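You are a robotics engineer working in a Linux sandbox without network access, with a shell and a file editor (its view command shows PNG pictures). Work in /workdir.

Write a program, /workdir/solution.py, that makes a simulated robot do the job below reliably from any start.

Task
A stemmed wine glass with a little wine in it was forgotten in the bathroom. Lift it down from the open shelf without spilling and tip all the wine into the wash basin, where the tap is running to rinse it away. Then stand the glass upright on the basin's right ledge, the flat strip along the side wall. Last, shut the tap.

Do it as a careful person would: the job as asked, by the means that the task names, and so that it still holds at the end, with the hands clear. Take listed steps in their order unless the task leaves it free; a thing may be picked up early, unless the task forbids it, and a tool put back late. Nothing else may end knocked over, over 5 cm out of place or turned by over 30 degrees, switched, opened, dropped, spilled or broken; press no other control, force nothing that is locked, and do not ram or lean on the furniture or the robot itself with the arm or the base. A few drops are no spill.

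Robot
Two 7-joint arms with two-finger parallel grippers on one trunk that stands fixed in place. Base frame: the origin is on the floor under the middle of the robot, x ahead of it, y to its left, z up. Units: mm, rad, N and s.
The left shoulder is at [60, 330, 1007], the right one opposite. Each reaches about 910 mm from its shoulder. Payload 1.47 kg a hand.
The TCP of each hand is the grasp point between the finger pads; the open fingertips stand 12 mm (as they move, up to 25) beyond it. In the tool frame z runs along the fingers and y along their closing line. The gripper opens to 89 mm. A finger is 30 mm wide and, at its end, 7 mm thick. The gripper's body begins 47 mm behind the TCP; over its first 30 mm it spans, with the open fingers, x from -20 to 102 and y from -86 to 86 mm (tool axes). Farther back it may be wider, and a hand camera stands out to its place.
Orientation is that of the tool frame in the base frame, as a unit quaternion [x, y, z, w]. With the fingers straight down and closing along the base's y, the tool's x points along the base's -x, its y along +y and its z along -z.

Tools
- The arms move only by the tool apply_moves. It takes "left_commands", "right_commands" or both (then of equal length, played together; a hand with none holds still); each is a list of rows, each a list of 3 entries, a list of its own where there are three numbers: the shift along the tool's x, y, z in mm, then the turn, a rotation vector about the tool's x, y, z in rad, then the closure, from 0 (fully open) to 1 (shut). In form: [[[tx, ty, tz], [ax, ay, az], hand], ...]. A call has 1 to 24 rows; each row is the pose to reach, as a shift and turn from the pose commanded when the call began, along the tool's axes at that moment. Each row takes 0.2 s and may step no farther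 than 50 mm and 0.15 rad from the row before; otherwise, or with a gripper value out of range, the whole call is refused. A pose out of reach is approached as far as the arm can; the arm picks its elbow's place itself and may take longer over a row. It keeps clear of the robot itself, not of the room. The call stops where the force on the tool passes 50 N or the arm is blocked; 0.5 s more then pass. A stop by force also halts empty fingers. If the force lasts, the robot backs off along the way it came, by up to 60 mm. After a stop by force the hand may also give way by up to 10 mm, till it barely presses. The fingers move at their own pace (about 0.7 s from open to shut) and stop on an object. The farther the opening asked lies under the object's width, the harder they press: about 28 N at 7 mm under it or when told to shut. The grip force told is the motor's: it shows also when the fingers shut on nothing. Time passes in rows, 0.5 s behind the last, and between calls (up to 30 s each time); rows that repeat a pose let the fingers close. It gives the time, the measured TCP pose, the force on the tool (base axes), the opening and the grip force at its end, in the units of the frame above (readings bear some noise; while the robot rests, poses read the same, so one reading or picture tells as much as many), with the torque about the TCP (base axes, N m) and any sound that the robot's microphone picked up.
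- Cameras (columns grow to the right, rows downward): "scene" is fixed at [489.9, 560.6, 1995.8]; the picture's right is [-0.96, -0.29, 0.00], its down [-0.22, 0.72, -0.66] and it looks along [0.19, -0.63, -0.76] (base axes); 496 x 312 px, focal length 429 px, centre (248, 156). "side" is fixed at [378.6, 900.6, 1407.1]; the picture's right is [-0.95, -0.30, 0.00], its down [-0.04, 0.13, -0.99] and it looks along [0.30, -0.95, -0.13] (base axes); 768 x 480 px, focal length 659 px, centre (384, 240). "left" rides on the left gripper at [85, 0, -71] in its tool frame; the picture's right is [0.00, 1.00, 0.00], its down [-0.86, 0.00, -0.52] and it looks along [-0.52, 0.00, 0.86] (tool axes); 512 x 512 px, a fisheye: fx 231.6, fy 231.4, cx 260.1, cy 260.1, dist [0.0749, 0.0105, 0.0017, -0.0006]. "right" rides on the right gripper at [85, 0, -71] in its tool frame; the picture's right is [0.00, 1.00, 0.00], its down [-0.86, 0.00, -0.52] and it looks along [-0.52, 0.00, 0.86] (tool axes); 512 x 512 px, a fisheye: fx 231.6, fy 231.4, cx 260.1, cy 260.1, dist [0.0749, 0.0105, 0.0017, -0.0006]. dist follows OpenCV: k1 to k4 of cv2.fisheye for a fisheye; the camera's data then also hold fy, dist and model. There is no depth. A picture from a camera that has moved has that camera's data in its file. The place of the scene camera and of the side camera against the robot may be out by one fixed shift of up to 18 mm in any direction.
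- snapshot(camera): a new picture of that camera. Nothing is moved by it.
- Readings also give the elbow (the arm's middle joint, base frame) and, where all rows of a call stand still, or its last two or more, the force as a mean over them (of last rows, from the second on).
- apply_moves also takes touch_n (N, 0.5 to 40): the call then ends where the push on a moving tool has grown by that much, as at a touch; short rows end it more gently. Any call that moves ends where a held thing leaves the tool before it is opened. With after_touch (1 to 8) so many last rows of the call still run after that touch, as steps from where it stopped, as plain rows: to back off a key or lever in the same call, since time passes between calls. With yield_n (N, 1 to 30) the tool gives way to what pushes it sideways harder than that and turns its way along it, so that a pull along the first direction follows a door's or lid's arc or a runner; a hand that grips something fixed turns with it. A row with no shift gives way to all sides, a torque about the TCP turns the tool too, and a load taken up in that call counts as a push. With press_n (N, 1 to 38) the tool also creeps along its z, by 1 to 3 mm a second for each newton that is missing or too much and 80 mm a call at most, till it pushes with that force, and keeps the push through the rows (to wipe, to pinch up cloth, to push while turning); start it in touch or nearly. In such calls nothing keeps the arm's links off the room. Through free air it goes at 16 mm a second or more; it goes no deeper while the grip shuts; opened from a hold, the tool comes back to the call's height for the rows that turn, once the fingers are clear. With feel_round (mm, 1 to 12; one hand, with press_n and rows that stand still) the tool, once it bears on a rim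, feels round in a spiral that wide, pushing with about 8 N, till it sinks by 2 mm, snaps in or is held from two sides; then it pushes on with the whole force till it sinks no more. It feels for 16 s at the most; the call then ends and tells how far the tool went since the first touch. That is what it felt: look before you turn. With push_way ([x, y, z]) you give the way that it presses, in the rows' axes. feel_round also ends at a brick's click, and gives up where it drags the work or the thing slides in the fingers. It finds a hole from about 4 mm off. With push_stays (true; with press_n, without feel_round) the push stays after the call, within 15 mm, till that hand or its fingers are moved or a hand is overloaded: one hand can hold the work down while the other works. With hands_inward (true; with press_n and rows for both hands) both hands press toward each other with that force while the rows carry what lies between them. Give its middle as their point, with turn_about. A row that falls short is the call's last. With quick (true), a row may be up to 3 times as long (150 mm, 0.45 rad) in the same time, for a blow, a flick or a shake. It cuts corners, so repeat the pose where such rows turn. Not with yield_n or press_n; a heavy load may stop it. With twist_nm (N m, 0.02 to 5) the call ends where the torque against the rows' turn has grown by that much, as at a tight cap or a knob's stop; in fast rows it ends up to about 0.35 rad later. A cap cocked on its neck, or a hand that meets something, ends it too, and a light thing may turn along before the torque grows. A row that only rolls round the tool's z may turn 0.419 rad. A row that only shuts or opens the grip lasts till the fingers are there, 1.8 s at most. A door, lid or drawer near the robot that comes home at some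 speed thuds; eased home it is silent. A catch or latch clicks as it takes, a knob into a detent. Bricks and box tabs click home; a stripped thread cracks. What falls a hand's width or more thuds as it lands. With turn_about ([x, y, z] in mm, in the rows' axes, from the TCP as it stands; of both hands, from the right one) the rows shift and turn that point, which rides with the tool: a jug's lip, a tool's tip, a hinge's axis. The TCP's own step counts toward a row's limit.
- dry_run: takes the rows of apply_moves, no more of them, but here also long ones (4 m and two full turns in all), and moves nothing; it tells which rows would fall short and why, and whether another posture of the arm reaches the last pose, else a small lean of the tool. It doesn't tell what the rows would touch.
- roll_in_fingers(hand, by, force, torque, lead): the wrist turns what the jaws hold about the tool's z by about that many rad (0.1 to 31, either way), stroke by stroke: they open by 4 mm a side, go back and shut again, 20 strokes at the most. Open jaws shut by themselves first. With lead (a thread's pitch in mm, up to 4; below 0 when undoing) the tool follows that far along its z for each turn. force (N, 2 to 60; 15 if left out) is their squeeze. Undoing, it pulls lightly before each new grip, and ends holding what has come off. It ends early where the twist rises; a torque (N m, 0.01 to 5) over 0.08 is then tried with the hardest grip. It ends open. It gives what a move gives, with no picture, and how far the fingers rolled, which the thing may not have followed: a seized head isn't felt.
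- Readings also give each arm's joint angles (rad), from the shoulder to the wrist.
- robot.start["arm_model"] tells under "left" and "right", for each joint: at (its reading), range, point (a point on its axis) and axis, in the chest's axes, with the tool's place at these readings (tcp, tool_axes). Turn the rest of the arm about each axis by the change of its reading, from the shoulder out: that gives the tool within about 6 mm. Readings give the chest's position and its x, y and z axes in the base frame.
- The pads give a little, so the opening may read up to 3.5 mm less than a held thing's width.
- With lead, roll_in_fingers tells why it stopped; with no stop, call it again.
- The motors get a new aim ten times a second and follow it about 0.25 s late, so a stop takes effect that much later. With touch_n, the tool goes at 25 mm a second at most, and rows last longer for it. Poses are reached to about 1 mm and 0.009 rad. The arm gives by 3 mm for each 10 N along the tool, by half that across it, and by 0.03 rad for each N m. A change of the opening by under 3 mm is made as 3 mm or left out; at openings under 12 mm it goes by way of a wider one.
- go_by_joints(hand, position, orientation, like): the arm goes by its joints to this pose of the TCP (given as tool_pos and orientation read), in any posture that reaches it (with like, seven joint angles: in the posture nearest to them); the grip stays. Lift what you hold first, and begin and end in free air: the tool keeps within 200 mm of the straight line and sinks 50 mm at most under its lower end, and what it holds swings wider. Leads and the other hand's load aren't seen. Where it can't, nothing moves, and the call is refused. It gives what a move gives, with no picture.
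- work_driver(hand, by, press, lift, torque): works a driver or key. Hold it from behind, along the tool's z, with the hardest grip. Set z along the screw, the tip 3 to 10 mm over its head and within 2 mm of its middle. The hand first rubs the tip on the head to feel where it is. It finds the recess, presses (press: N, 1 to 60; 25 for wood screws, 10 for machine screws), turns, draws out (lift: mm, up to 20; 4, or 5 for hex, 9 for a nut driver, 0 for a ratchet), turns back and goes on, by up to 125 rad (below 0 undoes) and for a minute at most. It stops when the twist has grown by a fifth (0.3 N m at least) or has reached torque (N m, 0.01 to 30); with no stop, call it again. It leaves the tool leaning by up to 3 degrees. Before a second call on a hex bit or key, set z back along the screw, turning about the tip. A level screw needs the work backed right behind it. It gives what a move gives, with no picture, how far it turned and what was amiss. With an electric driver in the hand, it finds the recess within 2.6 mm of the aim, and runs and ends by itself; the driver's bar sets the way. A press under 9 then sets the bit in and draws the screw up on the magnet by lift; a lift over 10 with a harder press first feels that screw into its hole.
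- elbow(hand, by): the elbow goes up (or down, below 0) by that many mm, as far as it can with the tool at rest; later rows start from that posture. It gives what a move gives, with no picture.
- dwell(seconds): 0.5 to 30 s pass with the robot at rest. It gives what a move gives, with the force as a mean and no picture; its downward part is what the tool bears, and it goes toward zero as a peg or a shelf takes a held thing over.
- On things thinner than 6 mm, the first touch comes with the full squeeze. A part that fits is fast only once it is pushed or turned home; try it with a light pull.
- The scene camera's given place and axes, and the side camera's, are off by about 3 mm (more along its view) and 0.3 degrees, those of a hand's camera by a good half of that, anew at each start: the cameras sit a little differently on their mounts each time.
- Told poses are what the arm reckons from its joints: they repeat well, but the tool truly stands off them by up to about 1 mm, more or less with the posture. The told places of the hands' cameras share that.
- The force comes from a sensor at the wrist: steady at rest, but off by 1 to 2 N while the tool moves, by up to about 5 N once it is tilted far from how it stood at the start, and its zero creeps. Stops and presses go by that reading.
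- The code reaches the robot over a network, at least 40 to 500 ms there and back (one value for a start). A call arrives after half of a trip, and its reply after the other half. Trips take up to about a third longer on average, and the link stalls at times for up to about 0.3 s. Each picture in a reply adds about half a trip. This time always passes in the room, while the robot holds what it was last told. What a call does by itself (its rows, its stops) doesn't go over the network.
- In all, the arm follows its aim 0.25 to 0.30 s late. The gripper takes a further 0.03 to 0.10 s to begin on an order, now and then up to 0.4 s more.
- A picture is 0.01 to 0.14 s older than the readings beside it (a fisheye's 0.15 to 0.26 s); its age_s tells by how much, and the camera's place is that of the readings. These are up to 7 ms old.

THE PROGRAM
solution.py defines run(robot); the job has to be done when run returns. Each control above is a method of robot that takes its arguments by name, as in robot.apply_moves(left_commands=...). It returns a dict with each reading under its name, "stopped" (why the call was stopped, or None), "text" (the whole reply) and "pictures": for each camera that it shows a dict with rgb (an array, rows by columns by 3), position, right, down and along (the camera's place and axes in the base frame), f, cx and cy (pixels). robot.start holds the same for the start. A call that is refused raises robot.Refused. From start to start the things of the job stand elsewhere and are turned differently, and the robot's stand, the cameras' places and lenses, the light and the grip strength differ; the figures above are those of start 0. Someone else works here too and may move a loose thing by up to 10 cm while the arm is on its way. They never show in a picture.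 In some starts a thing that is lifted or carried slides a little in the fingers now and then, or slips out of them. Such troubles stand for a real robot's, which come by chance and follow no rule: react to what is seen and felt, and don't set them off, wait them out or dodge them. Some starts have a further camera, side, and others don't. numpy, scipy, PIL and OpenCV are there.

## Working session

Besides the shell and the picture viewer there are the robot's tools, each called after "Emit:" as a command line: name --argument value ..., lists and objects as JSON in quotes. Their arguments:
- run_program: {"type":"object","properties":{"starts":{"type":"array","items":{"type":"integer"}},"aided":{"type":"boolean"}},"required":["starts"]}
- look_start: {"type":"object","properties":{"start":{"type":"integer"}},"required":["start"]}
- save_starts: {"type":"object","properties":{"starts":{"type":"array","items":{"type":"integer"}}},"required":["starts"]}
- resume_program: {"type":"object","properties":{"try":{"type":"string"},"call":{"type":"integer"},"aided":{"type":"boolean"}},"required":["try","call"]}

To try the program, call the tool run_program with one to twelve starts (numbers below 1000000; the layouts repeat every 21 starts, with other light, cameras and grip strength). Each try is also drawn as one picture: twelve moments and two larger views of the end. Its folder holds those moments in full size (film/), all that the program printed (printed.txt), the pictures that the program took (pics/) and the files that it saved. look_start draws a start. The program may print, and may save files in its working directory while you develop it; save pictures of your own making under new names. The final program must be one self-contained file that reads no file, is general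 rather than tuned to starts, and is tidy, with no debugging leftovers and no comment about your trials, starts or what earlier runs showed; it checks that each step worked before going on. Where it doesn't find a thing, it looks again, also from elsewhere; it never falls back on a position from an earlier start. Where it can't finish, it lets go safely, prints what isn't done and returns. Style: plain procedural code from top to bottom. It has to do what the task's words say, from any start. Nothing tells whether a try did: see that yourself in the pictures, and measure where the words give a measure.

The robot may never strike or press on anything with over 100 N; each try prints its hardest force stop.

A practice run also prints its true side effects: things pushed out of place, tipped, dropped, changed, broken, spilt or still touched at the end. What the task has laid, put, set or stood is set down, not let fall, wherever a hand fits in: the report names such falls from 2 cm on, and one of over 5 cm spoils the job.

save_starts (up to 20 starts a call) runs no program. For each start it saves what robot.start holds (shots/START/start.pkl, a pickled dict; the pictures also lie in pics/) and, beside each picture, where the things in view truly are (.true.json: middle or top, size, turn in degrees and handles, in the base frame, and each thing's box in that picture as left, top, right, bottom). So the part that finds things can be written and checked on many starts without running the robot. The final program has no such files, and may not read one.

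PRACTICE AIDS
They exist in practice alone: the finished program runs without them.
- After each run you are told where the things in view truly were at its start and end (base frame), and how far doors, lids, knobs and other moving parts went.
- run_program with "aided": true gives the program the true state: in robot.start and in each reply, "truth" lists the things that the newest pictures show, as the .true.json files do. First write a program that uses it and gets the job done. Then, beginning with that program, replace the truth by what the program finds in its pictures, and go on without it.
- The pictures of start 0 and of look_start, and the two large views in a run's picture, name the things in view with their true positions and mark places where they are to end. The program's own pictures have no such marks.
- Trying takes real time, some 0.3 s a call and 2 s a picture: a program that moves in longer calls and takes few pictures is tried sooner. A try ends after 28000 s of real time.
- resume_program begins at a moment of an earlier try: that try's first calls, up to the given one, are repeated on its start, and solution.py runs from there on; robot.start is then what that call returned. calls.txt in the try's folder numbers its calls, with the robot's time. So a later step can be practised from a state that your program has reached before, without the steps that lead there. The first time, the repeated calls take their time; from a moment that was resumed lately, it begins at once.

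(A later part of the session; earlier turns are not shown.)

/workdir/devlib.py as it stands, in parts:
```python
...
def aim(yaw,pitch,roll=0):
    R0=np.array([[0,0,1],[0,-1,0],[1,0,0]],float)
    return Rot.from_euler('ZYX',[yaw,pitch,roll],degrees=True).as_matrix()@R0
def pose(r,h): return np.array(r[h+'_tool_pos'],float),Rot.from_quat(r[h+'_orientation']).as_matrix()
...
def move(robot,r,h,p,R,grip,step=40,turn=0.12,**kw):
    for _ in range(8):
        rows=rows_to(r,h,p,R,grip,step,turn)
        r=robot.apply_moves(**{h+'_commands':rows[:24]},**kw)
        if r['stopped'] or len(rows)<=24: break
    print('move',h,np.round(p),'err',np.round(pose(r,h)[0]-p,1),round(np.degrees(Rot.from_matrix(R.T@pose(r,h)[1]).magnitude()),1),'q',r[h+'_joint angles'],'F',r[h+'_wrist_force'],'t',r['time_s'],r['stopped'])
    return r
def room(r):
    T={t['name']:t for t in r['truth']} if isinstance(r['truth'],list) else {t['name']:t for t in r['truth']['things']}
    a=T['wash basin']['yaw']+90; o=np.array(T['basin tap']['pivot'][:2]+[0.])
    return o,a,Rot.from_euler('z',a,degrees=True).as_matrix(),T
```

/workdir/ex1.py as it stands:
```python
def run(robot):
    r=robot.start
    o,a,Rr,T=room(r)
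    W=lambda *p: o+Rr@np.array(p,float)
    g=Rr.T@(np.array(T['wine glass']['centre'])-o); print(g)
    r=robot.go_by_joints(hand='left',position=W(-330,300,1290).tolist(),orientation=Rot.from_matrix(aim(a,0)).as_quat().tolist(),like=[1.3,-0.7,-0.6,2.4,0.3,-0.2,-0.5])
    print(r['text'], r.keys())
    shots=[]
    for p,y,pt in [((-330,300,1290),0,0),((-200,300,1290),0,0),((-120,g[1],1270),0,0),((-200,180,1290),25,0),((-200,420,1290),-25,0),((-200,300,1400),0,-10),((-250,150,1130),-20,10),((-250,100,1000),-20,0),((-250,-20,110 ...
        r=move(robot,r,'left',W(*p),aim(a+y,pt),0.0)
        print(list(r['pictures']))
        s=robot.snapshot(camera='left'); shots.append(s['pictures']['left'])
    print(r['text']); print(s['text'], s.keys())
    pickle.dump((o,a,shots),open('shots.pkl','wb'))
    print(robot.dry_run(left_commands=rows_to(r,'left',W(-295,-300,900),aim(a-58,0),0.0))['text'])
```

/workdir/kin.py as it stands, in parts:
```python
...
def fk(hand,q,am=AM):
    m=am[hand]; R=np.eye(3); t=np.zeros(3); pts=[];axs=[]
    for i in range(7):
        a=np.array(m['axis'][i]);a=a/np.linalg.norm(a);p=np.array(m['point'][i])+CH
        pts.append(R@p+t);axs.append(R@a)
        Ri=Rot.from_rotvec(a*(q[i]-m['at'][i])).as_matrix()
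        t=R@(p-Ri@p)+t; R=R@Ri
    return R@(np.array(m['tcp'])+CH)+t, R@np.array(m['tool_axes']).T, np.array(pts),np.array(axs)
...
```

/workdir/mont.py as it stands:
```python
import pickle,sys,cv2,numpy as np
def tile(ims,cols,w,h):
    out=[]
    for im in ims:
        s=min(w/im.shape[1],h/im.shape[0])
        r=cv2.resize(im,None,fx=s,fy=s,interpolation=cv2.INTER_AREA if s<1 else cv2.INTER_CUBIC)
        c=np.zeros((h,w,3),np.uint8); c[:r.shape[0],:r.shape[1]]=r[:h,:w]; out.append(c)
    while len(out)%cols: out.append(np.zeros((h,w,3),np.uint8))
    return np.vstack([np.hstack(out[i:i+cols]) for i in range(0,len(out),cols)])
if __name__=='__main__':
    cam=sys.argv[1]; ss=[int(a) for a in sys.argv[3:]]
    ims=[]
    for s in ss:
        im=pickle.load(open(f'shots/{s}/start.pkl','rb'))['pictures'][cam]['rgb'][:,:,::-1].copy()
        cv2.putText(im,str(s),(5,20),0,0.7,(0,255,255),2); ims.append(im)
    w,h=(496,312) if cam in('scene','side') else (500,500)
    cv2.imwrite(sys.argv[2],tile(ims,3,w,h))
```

View /workdir/v/a.png

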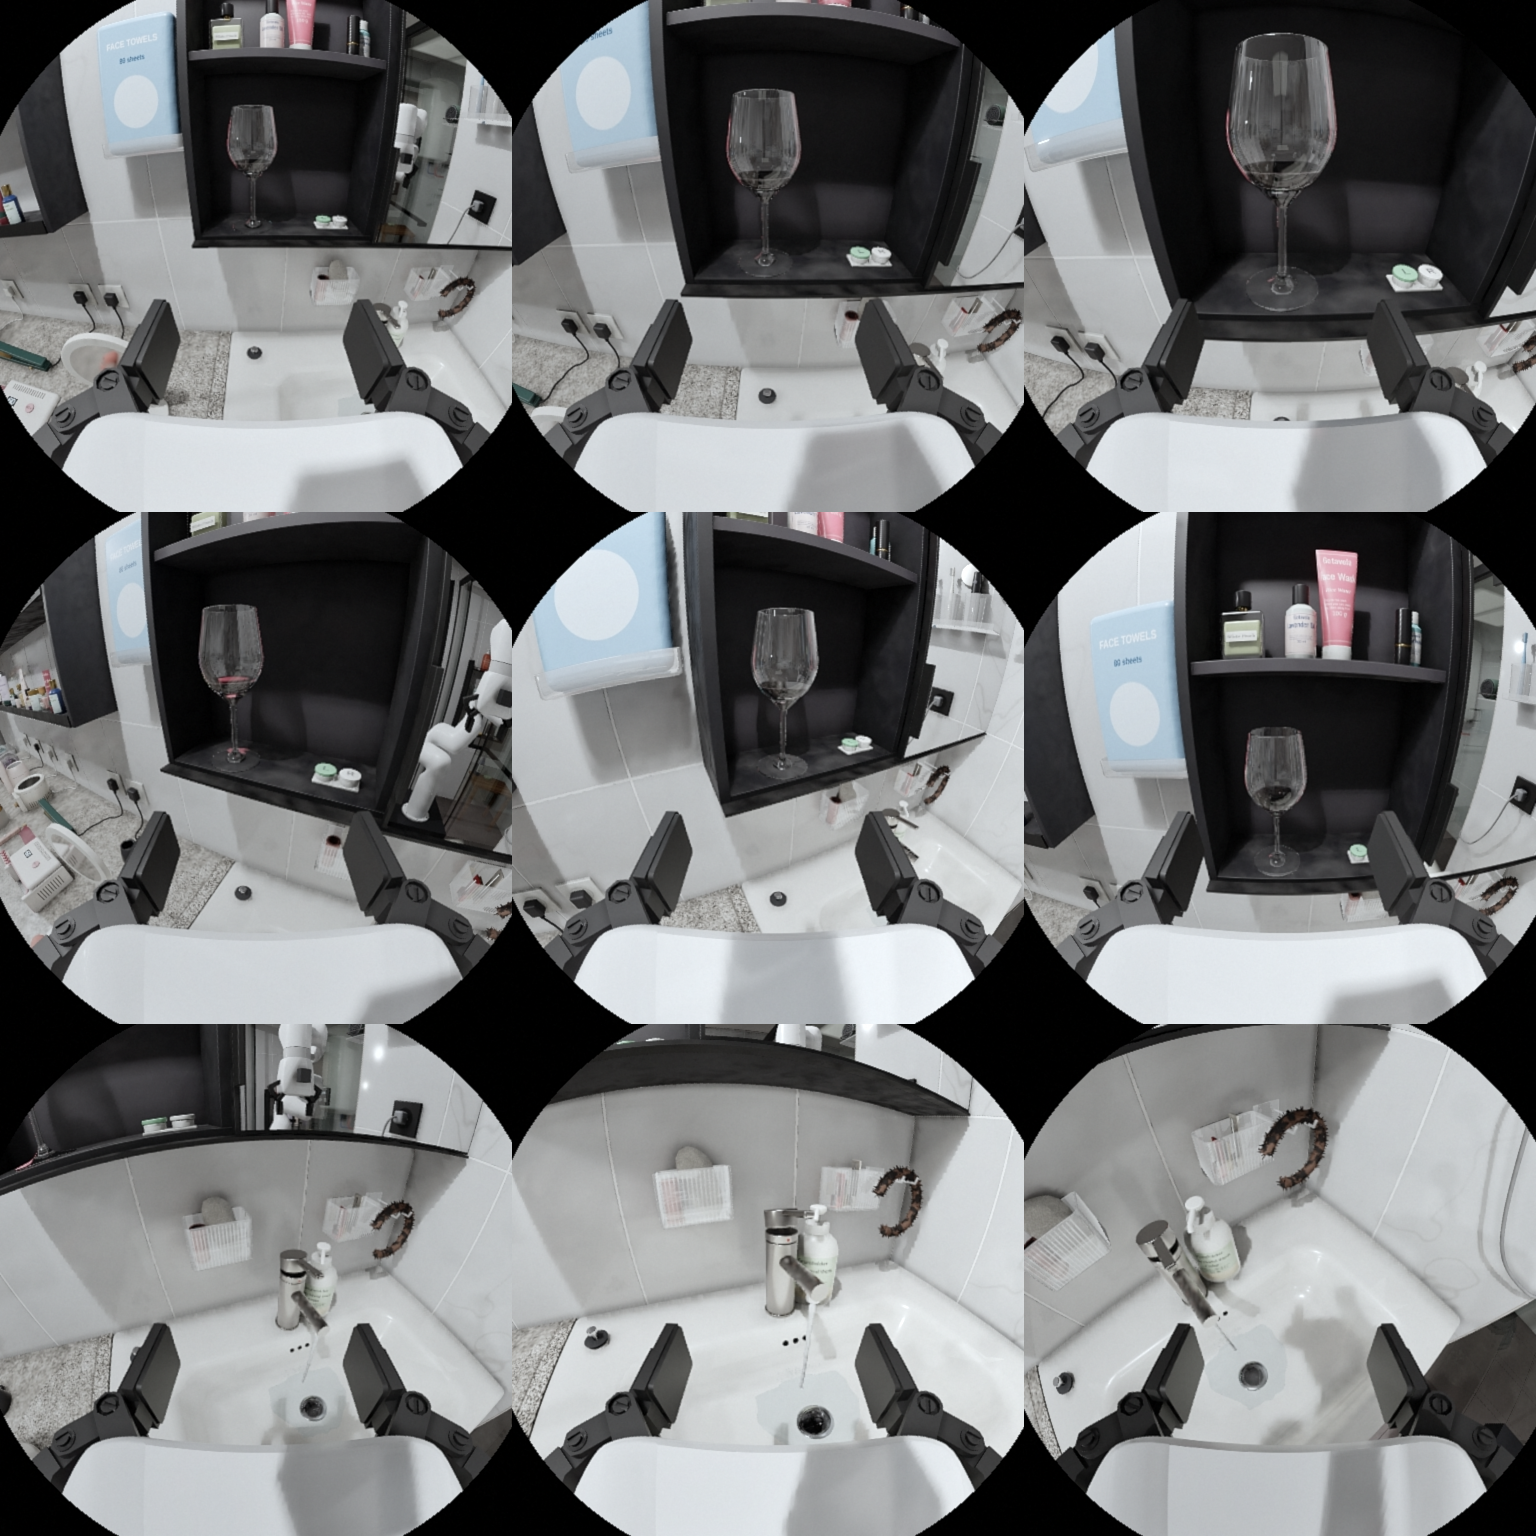

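```bash
cd /workdir; cat > cam.py <<'E'
import numpy as np,cv2
def project(c,P):
    P=np.asarray(P,float); d=P-c['position']
    x,y,z=d@c['right'],d@c['down'],d@c['along']
    if 'dist' in c:
        r=np.hypot(x,y)+1e-9; t=np.arctan2(r,z); k=c['dist']; t2=t*t
        s=t*(1+t2*(k[0]+t2*(k[1]+t2*(k[2]+t2*k[3]))))/r
        return np.stack([c['cx']+c['f']*s*x,c['cy']+c['fy']*s*y],-1)
    return np.stack([c['cx']+c['f']*x/z,c['cy']+c['f']*y/z],-1)
def ortho(c,origin,u,v,nu,nv,res):
    "picture of the plane origin + u*col + v*row"
    U,V=np.meshgrid(np.arange(nu)*res,np.arange(nv)*res)
    P=np.array(origin)+U[...,None]*np.array(u)+V[...,None]*np.array(v)
    px=project(c,P).astype(np.float32)
    return cv2.remap(c['rgb'],px[...,0],px[...,1],cv2.INTER_CUBIC)
def gridded(c,o,Rr,origin,u,v,w,h,res,step=20,gamma=1.0):
    im=ortho(c,o+Rr@np.array(origin,float),Rr@np.array(u,float),Rr@np.array(v,float),int(w/res),int(h/res),res)[:,:,::-1]
    im=(255*(im/255.)**gamma).astype(np.uint8).copy()
    u=np.array(u);v=np.array(v);iu=np.abs(u).argmax();iv=np.abs(v).argmax()
    for k in range(-2000,2000,step):
        a=(k-origin[iu])/u[iu]/res
        if 0<=a<im.shape[1]: cv2.line(im,(int(round(a)),0),(int(round(a)),8),(0,255,255)); cv2.putText(im,str(k),(int(a)-12,20),0,0.33,(0,140,255))
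        b=(k-origin[iv])/v[iv]/res
        if 0<=b<im.shape[0]: cv2.line(im,(0,int(round(b))),(8,int(round(b))),(0,255,255)); cv2.putText(im,str(k),(9,int(b)+3),0,0.33,(0,140,255))
    return im
E
python3 - <<'E'
import pickle,cv2,numpy as np
from cam import *
o,a,sh=pickle.load(open('runs/004_start7/shots.pkl','rb')); Rr=np.eye(3)
g=gridded(sh[2],o,Rr,(-3,371,1430),(0,-1,0),(0,0,-1),120,240,0.3,10,0.6)
g2=gridded(sh[1],o,Rr,(-45,440,1520),(0,-1,0),(0,0,-1),380,360,0.6,20,0.5)
g3=gridded(sh[3],o,Rr,(-45,440,1520),(0,-1,0),(0,0,-1),380,360,0.6,20,0.5)
H=800
pad=lambda i: np.pad(i,((0,H-i.shape[0]),(0,0),(0,0)))
cv2.imwrite('v/a.png',np.hstack([pad(g),pad(g2),pad(g3)]))
E
```

```text
(no output)
```

View /workdir/v/a.png

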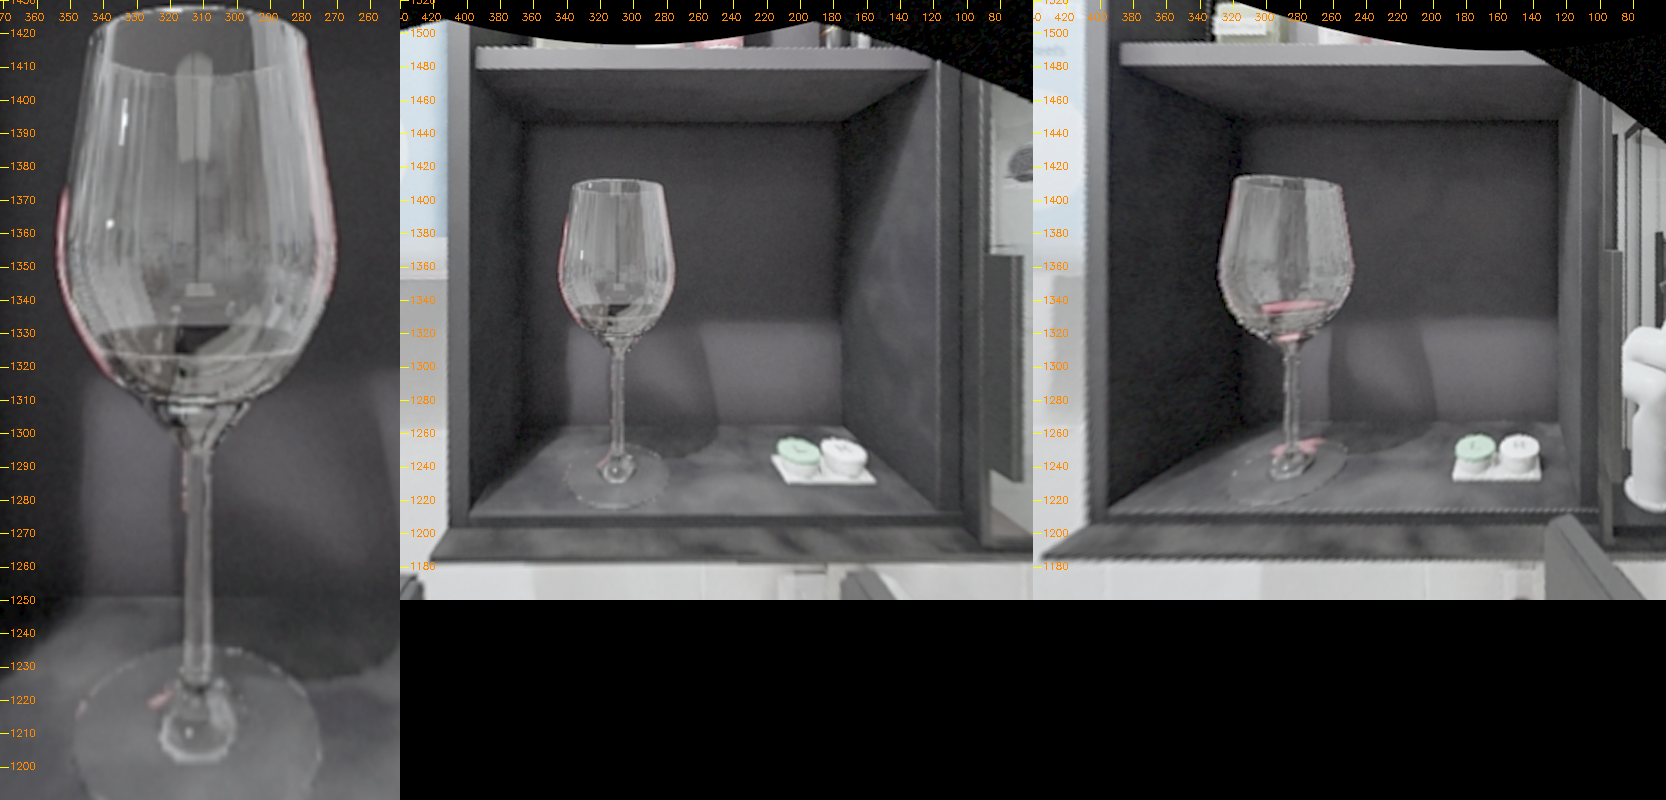

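```bash
cd /workdir
cat > ex2.py <<'E'
def run(robot):
    r=robot.start
    o,a,Rr,T=room(r)
    W=lambda *p: o+Rr@np.array(p,float)
    shots=[]
    def snap(c,tag):
        s=robot.snapshot(camera=c); shots.append((tag,s['pictures'][c],{k:v for k,v in r.items() if k not in('pictures','truth')}))
    # basin from above with left hand, camera toward robot
    for p in [(-330,150,1200),(-250,-100,1150),(-200,100,1050)]:
        r=move(robot,r,'left',W(*p),aim(a+180,90),0.0); snap('left','top')
    r=move(robot,r,'left',[450,200,1200],aim(a+180,90),0.0)
    # left gripper in front of the right camera
    r=robot.go_by_joints(hand='left',position=[480,-130,1010],orientation=Rot.from_matrix(aim(-60,0)).as_quat().tolist(),like=[0.3,0.3,0.5,2,-1,0.6,1.0])
    print(r['text'])
    r=move(robot,r,'right',[400,-80,1230],aim(180,90),0.0)
    for g in (0,0.5,0.65,0.92):
        r=robot.apply_moves(left_commands=[[[0,0,0],[0,0,0],g]]); print(g,r['left_finger_gap']); snap('right','grip%.2f'%g)
    r=move(robot,r,'left',[480,-130,1010],aim(-60,0,90),0.92); snap('right','side')
    r=move(robot,r,'right',[327,-330,1230],aim(180,90),0.0)
    r=move(robot,r,'left',W(-230,50,1000),aim(-50,0),0.92); snap('left','tap')
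    r=move(robot,r,'left',W(-120,170,1000),aim(-60,10),0.92); snap('left','tap')
    r=move(robot,r,'left',W(-300,150,1100),aim(-50,0),0.92); snap('left','wall')
    r=move(robot,r,'left',W(-450,-150,1050),aim(-60,0),0.92); snap('left','wall')
    r=move(robot,r,'left',[500,400,1300],aim(0,0),0.92)
    r=move(robot,r,'left',[450,800,1300],aim(50,0),0.92)
    r=move(robot,r,'left',[650,1050,1300],aim(50,0),0.92)
    print(r['text'])
    pickle.dump((o,a,shots),open('shots.pkl','wb'))
E
cat devlib.py ex2.py > solution.py
```

```text
(no output)
```

Emit:
run_program --starts '[7]' --aided true

```text
start 7: the program ran to its end; ended at 48 s after 31 calls; force stops 0; side effects: soap dispenser tipped; soap dispenser was pushed out of place; picture: runs/005_start7/film.png
truly, at the start (base frame, mm): wine glass middle [827.0, 177.0, 1313.0], turned -15.0 degrees; wash basin middle [670.0, -123.0, 780.0], turned -90.0 degrees; basin's right ledge top [670.0, -438.0, 838.0], turned -90.0 degrees; basin tap middle [805.0, -134.0, 1000.0], turned to 12.0 degrees (shut 0.0, open 25.0); hair dryer cord middle [453.0, -509.0, 1115.0]; hair dryer plug middle [588.0, -487.0, 1245.0], turned -180.0 degrees; sensor soap dispenser middle [476.0, 330.0, 933.0], turned -90.0 degrees; make-up mirror head middle [622.0, 430.0, 1048.0], turned to 0.0 degrees (shut 0.0, open 25.0); hair dryer middle [344.0, -594.0, 1425.0], turned -90.0 degrees; toothbrush beaker middle [511.0, -465.0, 1538.0], turned -90.0 degrees; toothbrush middle [510.0, -465.0, 1584.0], turned -90.0 degrees; toothbrush beaker middle [575.0, -465.0, 1538.0], turned -90.0 degrees; make-up sponge middle [424.0, 513.0, 857.0]; toothbrush middle [574.0, -465.0, 1584.0], turned -90.0 degrees
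truly, at the end (base frame, mm): wine glass middle [827.0, 177.0, 1313.0], turned -15.0 degrees; wash basin middle [670.0, -123.0, 780.0], turned -90.0 degrees; basin's right ledge top [670.0, -438.0, 838.0], turned -90.0 degrees; basin tap middle [805.0, -134.0, 1000.0], turned to 12.0 degrees (shut 0.0, open 25.0); hair dryer cord middle [453.0, -509.0, 1115.0]; hair dryer plug middle [588.0, -487.0, 1245.0], turned -180.0 degrees; hair dryer middle [344.0, -594.0, 1425.0], turned -90.0 degrees; toothbrush beaker middle [511.0, -465.0, 1538.0], turned -90.0 degrees; toothbrush middle [510.0, -465.0, 1584.0], turned -90.0 degrees; toothbrush beaker middle [575.0, -465.0, 1538.0], turned -90.0 degrees; straightener jaw middle [700.0, 929.0, 886.0], turned to 8.0 degrees (shut 0.0, open 8.0); toothbrush middle [574.0, -465.0, 1584.0], turned -90.0 degrees
truly, parts that move: basin tap turns from 0 (shut) to 25 (open) degrees: 12 at the start, 12 to 12 on the way, 12 at the end; make-up mirror head turns from 0 (shut) to 25 (open) degrees: 0 at the start, 0 to 0 on the way, 0 at the end; lens case right lid turns from 0 (shut) to 120 (open) degrees: -0 at the start, -0 to -0 on the way, -0 at the end; lens case left lid turns from 0 (shut) to 120 (open) degrees: -0 at the start, -0 to -0 on the way, -0 at the end; basin temperature ring turns from 0 (shut) to 90 (open) degrees: 0 at the start, 0 to 0 on the way, 0 at the end; foam hand wash pump slides from 0 (shut) to 12 (open) mm: -0 at the start, -0 to -0 on the way, -0 at the end; fluted glass door turns from 0 (shut) to 88 (open) degrees: 0 at the start, 0 to 0 on the way, 0 at the end; hair clip jaw turns from 0 (shut) to 18 (open) degrees: -0 at the start, -0 to -0 on the way, -0 at the end
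] 0.2 q [1.155, -0.04, -0.499, 1.306, -0.021, 1.871, -2.489] F [0.1, 0.0, 0.5] t 16.6 None
0 88.8
0.5 43.9
0.65 31.4
0.92 6.3
move left [ 480 -130 1010] err [-0.1 -0.2 -0.1] 0.2 q [-0.065, 0.761, 0.883, 2.292, -0.37, -1.084, -1.988] F [-2.2, -0.4, 0.2] t 25.2 None
move right [ 327 -330 1230] err [-0.1  0.3 -0.4] 0.2 q [1.047, -0.7, -0.496, 1.73, -0.346, 2.023, -2.644] F [0.5, 0.6, -0.3] t 27.5 None
move left [ 600.  -84. 1000.] err [-71.5 -30.4  19.2] 53.6 q [-0.229, 0.96, 1.065, 2.208, -0.379, -1.011, -1.555] F [-2.2, -0.5, 0.2] t 29.6 stopped in row 8 (left hand): the arm was blocked (forearm on something outside); the commanded pose is now the measured one
move left [ 710.   36. 1000.] err [-0.5 -0.4 -2.7] 0.4 q [-0.742, 1.375, 1.415, 1.868, -0.454, -0.052, -0.958] F [-2.0, -0.7, 0.1] t 32.3 None
move left [ 530.   16. 1100.] err [ 1.  -0.1  0.2] 0.2 q [-0.911, 0.881, 1.588, 2.532, -0.159, -0.801, -0.777] F [-2.4, -0.4, 0.4] t 34.4 None
move left [ 380. -284. 1050.] err [ 0.3 -0.5  0.2] 0.4 q [0.304, 1.009, 1.21, 1.99, 0.143, -1.108, -0.993] F [-2.3, -0.2, 0.2] t 37.0 None
move left [ 500  400 1300] err [ 3.3 -1.1  1.8] 0.5 q [-1.583, 1.182, 2.562, 2.309, 1.169, -1.134, -1.932] F [-0.7, 0.2, 0.2] t 41.7 None
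move left [ 450  800 1300] err [-1.3 -0.4  0. ] 0.2 q [-1.796, 1.173, 2.194, 1.827, 0.771, -1.208, -2.035] F [0.0, 0.0, -0.7] t 44.7 None
move left [ 650 1050 1300] err [-48.2 -56.7  -1.1] 0.4 q [-0.764, 1.065, -0.459, 0.393, 0.759, 0.161, -0.353] F [-0.2, 0.1, -0.6] t 48.2 None
time_s: 48.2
left_tool_pos: [601.8, 993.3, 1298.9]
left_orientation: [0.641, 0.302, 0.639, -0.3]
left_wrist_force: [-0.2, 0.1, -0.6]
left_ft_torque: [0.05, -0.04, 0.03]
left_finger_gap: 6.3
left_grip_force: 0.0
left_joint angles: [-0.764, 1.065, -0.459, 0.393, 0.759, 0.161, -0.353]
left_elbow: [245.9, 540.0, 1108.1]
left hand out of reach, approached as far as the arm can: row 7 (row 7: the arm is stretched; short by 3.0 mm and 0.0 rad)
right_tool_pos: [326.9, -330.0, 1230.0]
right_orientation: [0.0, 1.0, 0.0, 0.0]
right_wrist_force: [0.3, -0.1, 0.3]
right_ft_torque: [0.02, 0.05, 0.0]
right_finger_gap: 88.8
right_grip_force: 0.1
right_joint angles: [1.047, -0.698, -0.496, 1.728, -0.346, 2.025, -2.644]
right_elbow: [4.9, -475.1, 1261.0]
left joints allow a turn about the tool's z of: [2.967, -3.491]
chest position: [-0.0, 0.2, 1007.1]
chest axes: [[1.0, -0.0003, 0.0], [0.0003, 1.0, -0.0001], [0.0, 0.0001, 1.0]]
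hardest press of base, trunk or arm so far: 66 N
stops so far: 2
```

```bash
cd /workdir; cut -c1-220 runs/005_start7/printed.txt | head -24; python3 - <<'E'
import pickle,cv2
from mont import tile
o,a,sh=pickle.load(open('runs/005_start7/shots.pkl','rb'))
cv2.imwrite('v/a.png',tile([s[1]['rgb'][:,:,::-1] for s in sh],4,480,480))
E
```

```text
move left [ 500.   16. 1200.] err [-0.2  1.2  1. ] 0.2 q [0.895, 0.485, -0.557, 0.737, 0.274, 1.97, -2.641] F [0.2, -0.2, 0.1] t 3.9 None
move left [ 580. -234. 1150.] err [-74.4 230.2  45.4] 0.1 q [0.805, 0.635, -0.511, 0.485, 0.337, 2.061, -2.599] F [-0.1, 0.0, 0.2] t 5.8 None
move left [ 630.  -34. 1050.] err [-56.9  15.   64.5] 0.3 q [0.695, 0.831, -0.429, 0.398, 0.337, 1.936, -2.62] F [0.1, -0.1, -0.1] t 7.3 None
move left [ 450  200 1200] err [-0.4 -0.4  0.1] 0.2 q [0.897, -0.152, -0.499, 1.504, -0.075, 1.768, -2.752] F [-0.2, 0.0, 0.3] t 9.9 None
time_s: 14.5
left_tool_pos: [423.7, -208.8, 1018.4]
left_orientation: [-0.536, 0.557, -0.525, -0.357]
left_wrist_force: [-2.3, -0.5, 0.1]
left_ft_torque: [0.04, -0.05, 0.39]
left_finger_gap: 88.8
left_grip_force: 0.1
left_joint angles: [-0.302, 1.058, 1.403, 2.225, -0.136, -0.447, -1.18]
left_elbow: [323.0, 358.2, 1143.1]
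right_tool_pos: [327.0, -330.2, 1229.5]
right_orientation: [0.0, 1.0, 0.0, 0.0]
right_wrist_force: [0.2, 0.1, 0.1]
right_ft_torque: [-0.02, 0.03, 0.01]
right_finger_gap: 88.8
right_grip_force: 0.2
right_joint angles: [1.054, -0.702, -0.497, 1.73, -0.349, 2.025, -2.639]
right_elbow: [6.0, -476.0, 1260.8]
the left forearm leant on something, up to 28 N
chest position: [-0.0, 0.1, 1007.1]
chest axes: [[1.0, 0.0, 0.0], [0.0, 1.0, 0.0], [0.0, 0.0, 1.0]]
```

View /workdir/v/a.png

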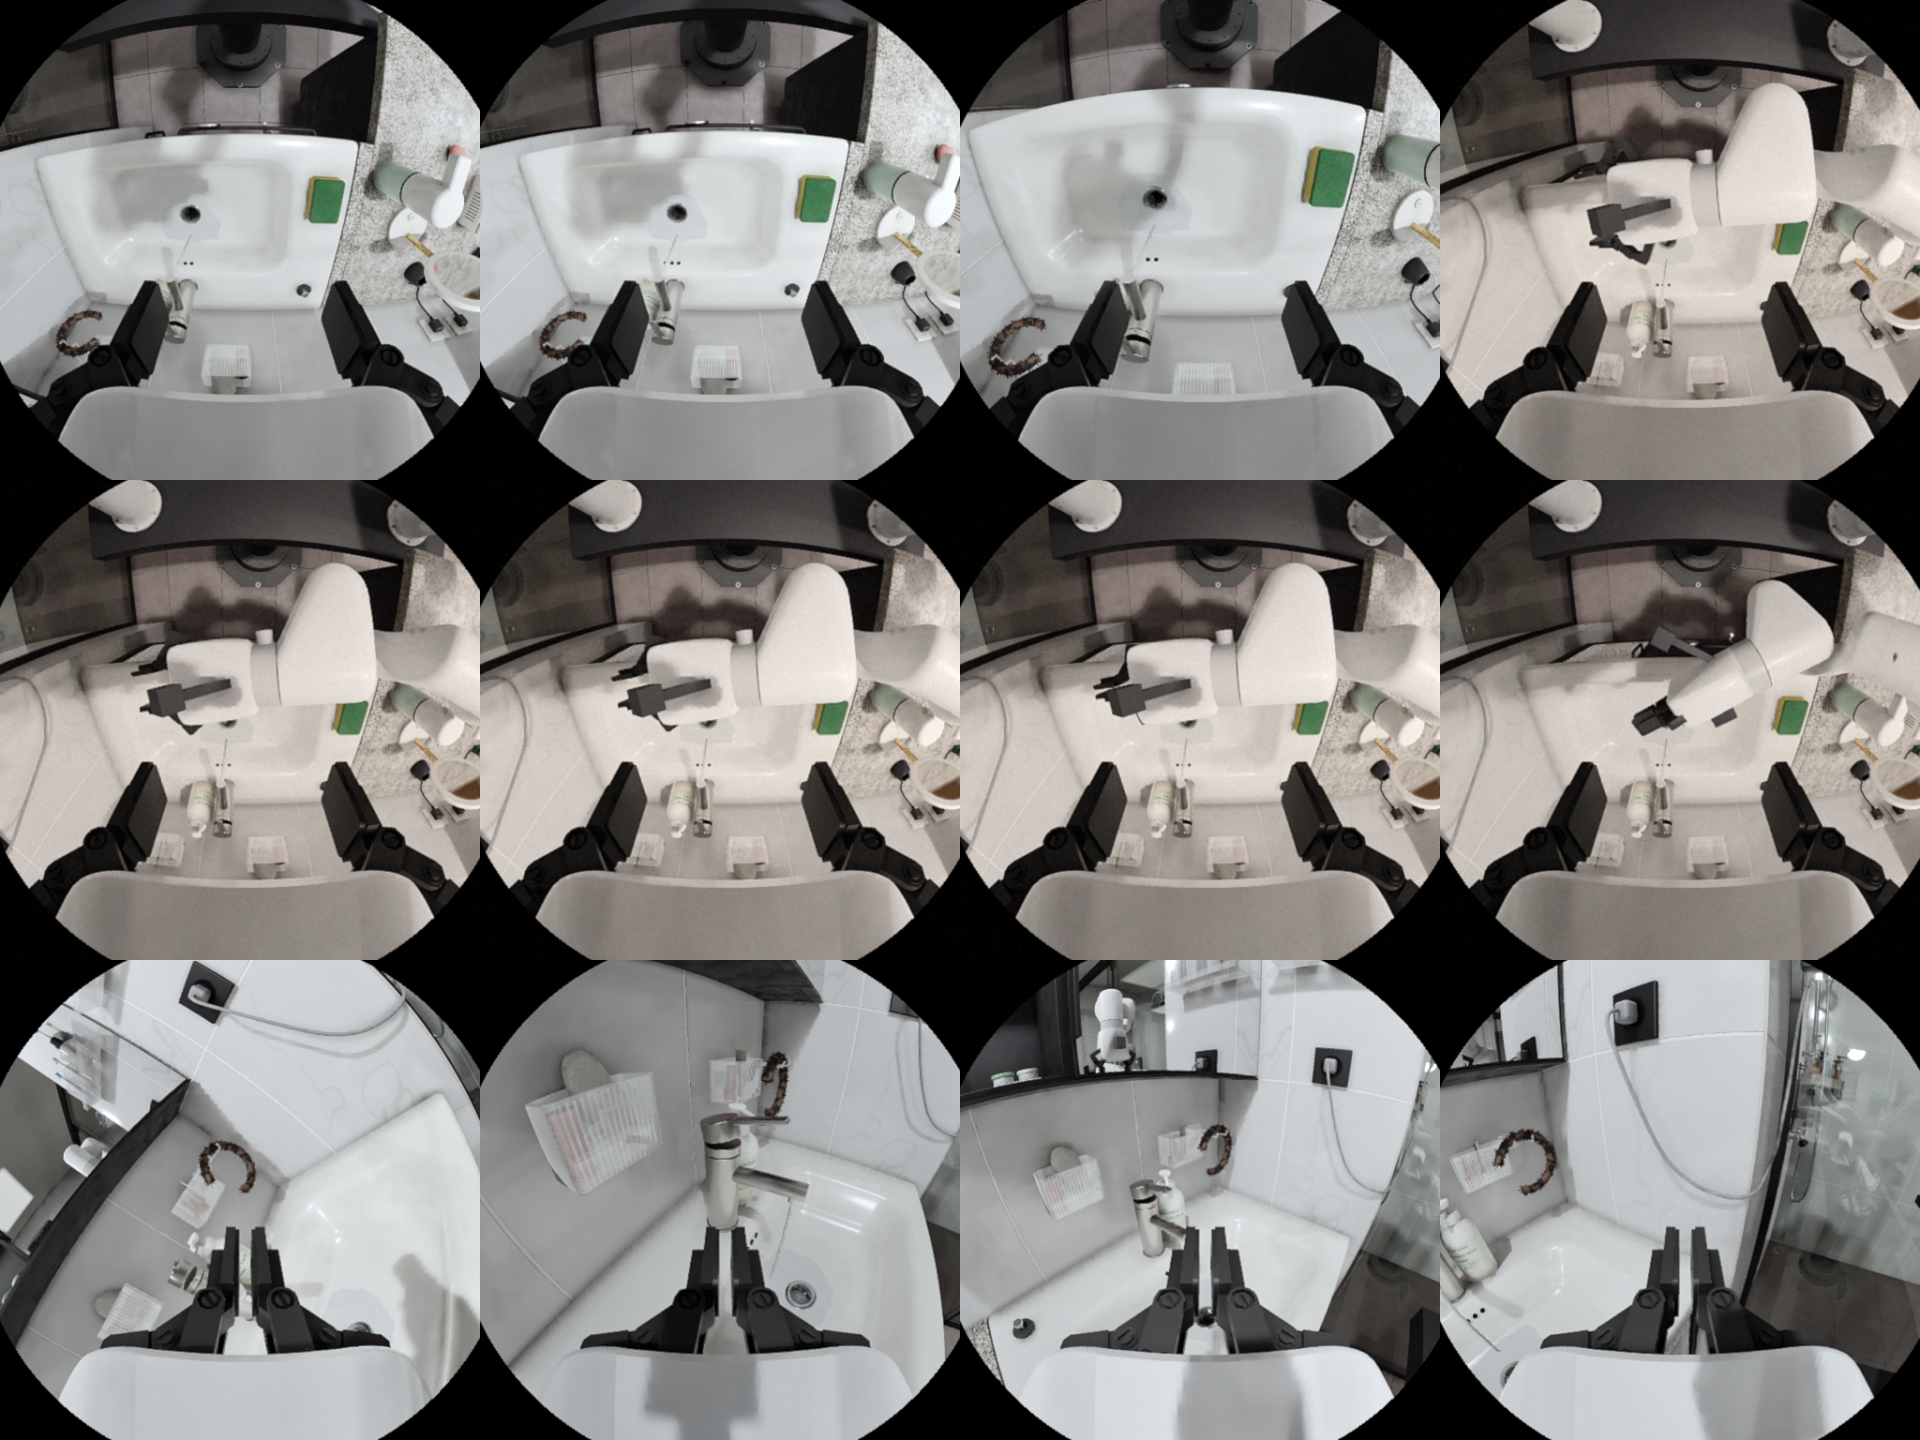

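```bash
cd /workdir; python3 - <<'E'
import pickle,cv2,numpy as np
from cam import *
from devlib import pose
o,a,sh=pickle.load(open('runs/005_start7/shots.pkl','rb')); Rr=np.eye(3)
g=gridded(sh[2][1],o,Rr,(120,440,838),(0,-1,0),(-1,0,0),860,580,1.0,40,2.0)
g2=gridded(sh[9][1],o,Rr,(60,0,1060),(-1,0,0),(0,0,-1),220,290,0.5,20,1.0)
g3=gridded(sh[11][1],o,Rr,(100,-345,1330),(-1,0,0),(0,0,-1),700,580,1.2,40,1.0)
p,R=pose(sh[7][2],'left')
g4=gridded(sh[7][1],p,R,(0,110,-290),(0,0,1),(0,-1,0),330,280,0.58,20,0.7)
p,R=pose(sh[6][2],'left')
pad=lambda i,H,W: np.pad(i,((0,max(0,H-i.shape[0])),(0,max(0,W-i.shape[1])),(0,0)))[:H,:W]
p,R=pose(sh[7][2],'left')
g4=gridded(sh[7][1],p,R,(130,0,-290),(0,0,1),(-1,0,0),330,280,0.58,20,0.7)
cv2.imwrite('v/a.png',np.vstack([pad(np.hstack([g,g2]),580,1300),pad(np.hstack([pad(g3,483,583),pad(g4,483,570)]),483,1300)]))
E
```

```text
(no output)
```

View /workdir/v/a.png

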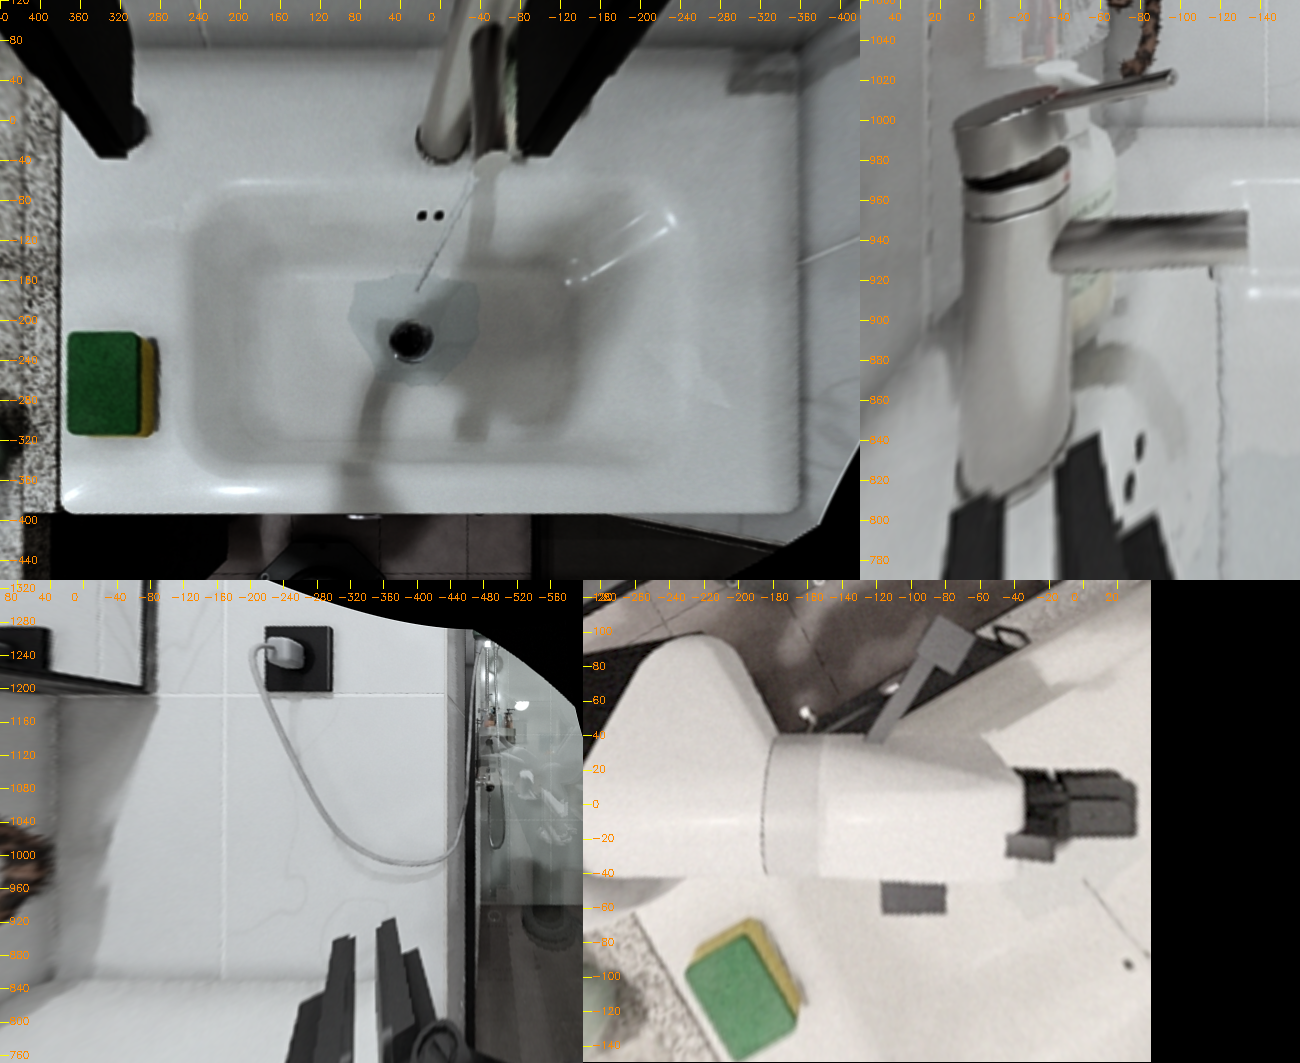

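```bash
cd /workdir
cat > emu.py <<'E'
from kin import *
def track(h,q,p,R,n=30,w=np.ones(7)):
    q=np.array(q,float); p0,R0,_,_=fk(h,q); rv=Rot.from_matrix(R0.T@R).as_rotvec()
    for k in range(1,n+1):
        pk=p0+(p-p0)*k/n; Rk=R0@Rot.from_rotvec(rv*k/n).as_matrix()
        for it in range(20):
            t,Rt,pts,axs=fk(h,q)
            e=np.r_[pk-t,300*Rot.from_matrix(Rk@Rt.T).as_rotvec()]
            if np.linalg.norm(e)<0.1: break
            J=np.vstack([np.cross(axs,t-pts).T,300*axs.T])*w
            q=q+w*(J.T@np.linalg.solve(J@J.T+100*np.eye(6),e))
    return q
if __name__=='__main__':
    Q=[[1.597,-0.407,-0.565,2.224,1.211,-1.154,-1.248],[1.463,-0.023,-0.838,1.962,1.094,-0.728,-0.988],[1.232,0.274,-0.913,1.854,0.75,-0.497,-0.457],[1.6,1.552,-2.124,1.644,0.878,0.649,0.525],[2.772,0.033,-3.079,1.962,-1.197,-0.808,1.061],[1.983,0.562,-2.0,1.974,0.037,-0.34,0.476],[2.046,0.49,-1.607,2.356,-0.012,-0.576,0.504],[1.7,1.037,-1.145,2.272,0.379,-0.935,0.733],[0.747,0.274,-0.052,1.834,-0.506,-0.012,0.52]]
    Q2=[[-0.229,0.96,1.065,2.208,-0.379,-1.011,-1.555],[-0.742,1.375,1.415,1.868,-0.454,-0.052,-0.958],[-0.911,0.881,1.588,2.532,-0.159,-0.801,-0.777],[0.304,1.009,1.21,1.99,0.143,-1.108,-0.993],[-1.583,1.182,2.562,2.309,1.169,-1.134,-1.932],[-1.796,1.173,2.194,1.827,0.771,-1.208,-2.035]]
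    for QQ in (Q,Q2):
      for a,b in zip(QQ,QQ[1:]):
        p,R,_,_=fk('left',b); q=track('left',a,p,R); print(np.array(b),(q-b).round(2))
E
python3 emu.py
```

```text
[ 1.463 -0.023 -0.838  1.962  1.094 -0.728 -0.988] [ 0.06 -0.   -0.06 -0.    0.   -0.   -0.  ]
[ 1.232  0.274 -0.913  1.854  0.75  -0.497 -0.457] [-0.04 -0.01  0.06 -0.01  0.02 -0.01 -0.04]
[ 1.6    1.552 -2.124  1.644  0.878  0.649  0.525] [-0.73 -0.71  2.14 -1.09  0.73 -1.96 -2.27]
[ 2.772  0.033 -3.079  1.962 -1.197 -0.808  1.061] [ 0.47  0.   -0.46  0.   -0.    0.01 -0.01]
[ 1.983  0.562 -2.     1.974  0.037 -0.34   0.476] [ 0.04 -0.06  0.07 -0.02  0.31 -0.01 -0.35]
[ 2.046  0.49  -1.607  2.356 -0.012 -0.576  0.504] [-0.    0.01 -0.01 -0.   -0.02 -0.    0.02]
[ 1.7    1.037 -1.145  2.272  0.379 -0.935  0.733] [-0.   -0.01  0.01 -0.    0.   -0.   -0.01]
[ 0.747  0.274 -0.052  1.834 -0.506 -0.012  0.52 ] [ 0.02 -0.   -0.01  0.    0.02 -0.   -0.02]
[-0.742  1.375  1.415  1.868 -0.454 -0.052 -0.958] [ 0.   -0.    0.    0.    0.02 -0.   -0.02]
[-0.911  0.881  1.588  2.532 -0.159 -0.801 -0.777] [ 0.   -0.01 -0.   -0.   -0.01 -0.    0.01]
[ 0.304  1.009  1.21   1.99   0.143 -1.108 -0.993] [ 0.   -0.01 -0.01  0.    0.    0.    0.01]
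[-1.583  1.182  2.562  2.309  1.169 -1.134 -1.932] [-0.01 -0.01 -0.    0.    0.    0.01  0.01]
[-1.796  1.173  2.194  1.827  0.771 -1.208 -2.035] [-0. -0. -0.  0.  0.  0.  0.]
```

```bash
cd /workdir
python3 - <<'E'
import pickle,cv2,numpy as np
from cam import *
S=lambda s:pickle.load(open(f'shots/{s}/start.pkl','rb'))
Rr=np.eye(3)
g=gridded(S(2)['pictures']['right'],np.array([880,16,0]),Rr,(-200,300,0),(0,-1,0),(-1,0,0),1300,1000,2.0,100,0.6)
a=-np.pi/4;R45=np.array([[np.cos(a),-np.sin(a),0],[np.sin(a),np.cos(a),0],[0,0,1]])
im=cv2.resize(S(35)['pictures']['side']['rgb'][20:380,200:620,::-1],None,fx=1.39,fy=1.39,interpolation=cv2.INTER_CUBIC)[:500]
im2=cv2.resize(S(9)['pictures']['scene']['rgb'][0:312,250:496,::-1],None,fx=1.61,fy=1.61,interpolation=cv2.INTER_CUBIC)[:500]
cv2.imwrite('v/a.png',np.hstack([g,im,im2]))
E
```

```text
(no output)
```

View /workdir/v/a.png

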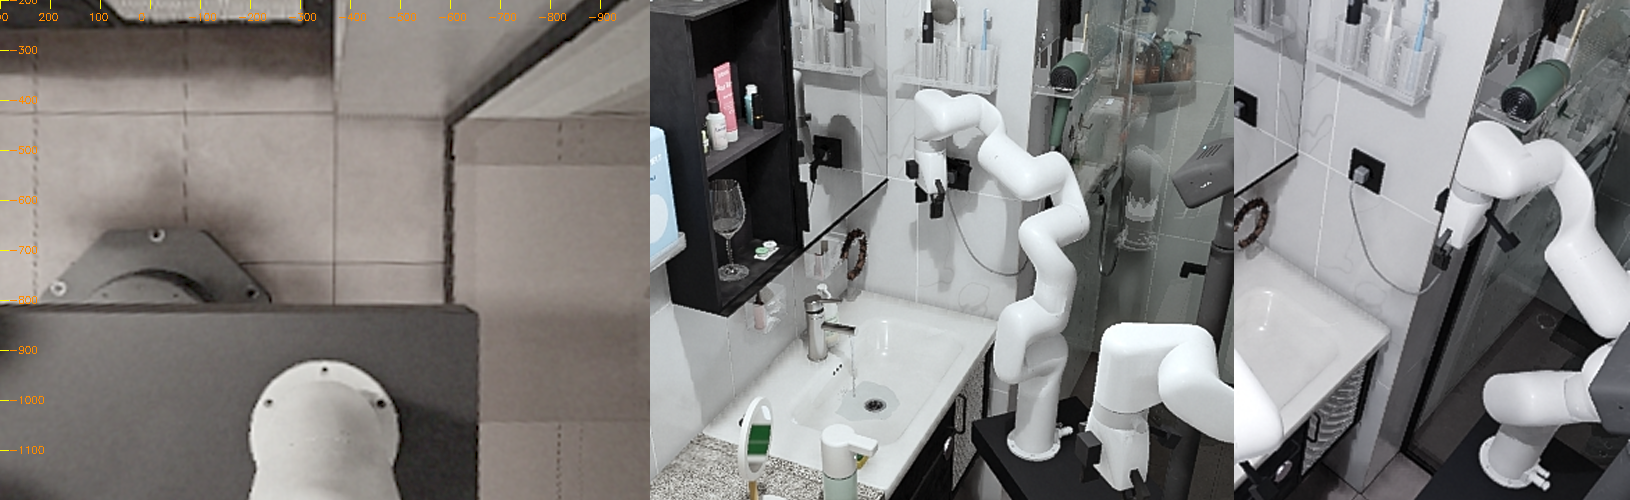

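```bash
cd /workdir
python3 - <<'E'
import pickle,cv2,numpy as np
from cam import *
S=lambda s:pickle.load(open(f'shots/{s}/start.pkl','rb'))
def ray(c,u,v):
    d=c['along']+c['right']*(u-c['cx'])/c['f']+c['down']*(v-c['cy'])/c['f']; return d/np.linalg.norm(d)
c=S(35)['pictures']['scene']
for u,v in [(352,1168-936),(260,1160-936)]:
    d=ray(c,u,v); print(c['position']+d*(740-c['position'][2])/d[2])
d=ray(c,378,25); print([ (c['position']+d*(z-c['position'][2])/d[2]).round() for z in (1500,1600,1700)], c['position']+d*(0-c['position'][1])/d[1])
E
```

```text
[-110.11637813  -11.92163536  740.        ]
[  77.06899774 -329.13151216  740.        ]
[array([-260., -105., 1500.]), array([ 182.,   52., 1600.]), array([ 625.,  210., 1700.])] [  35.04040969    0.         1566.66500944]
```

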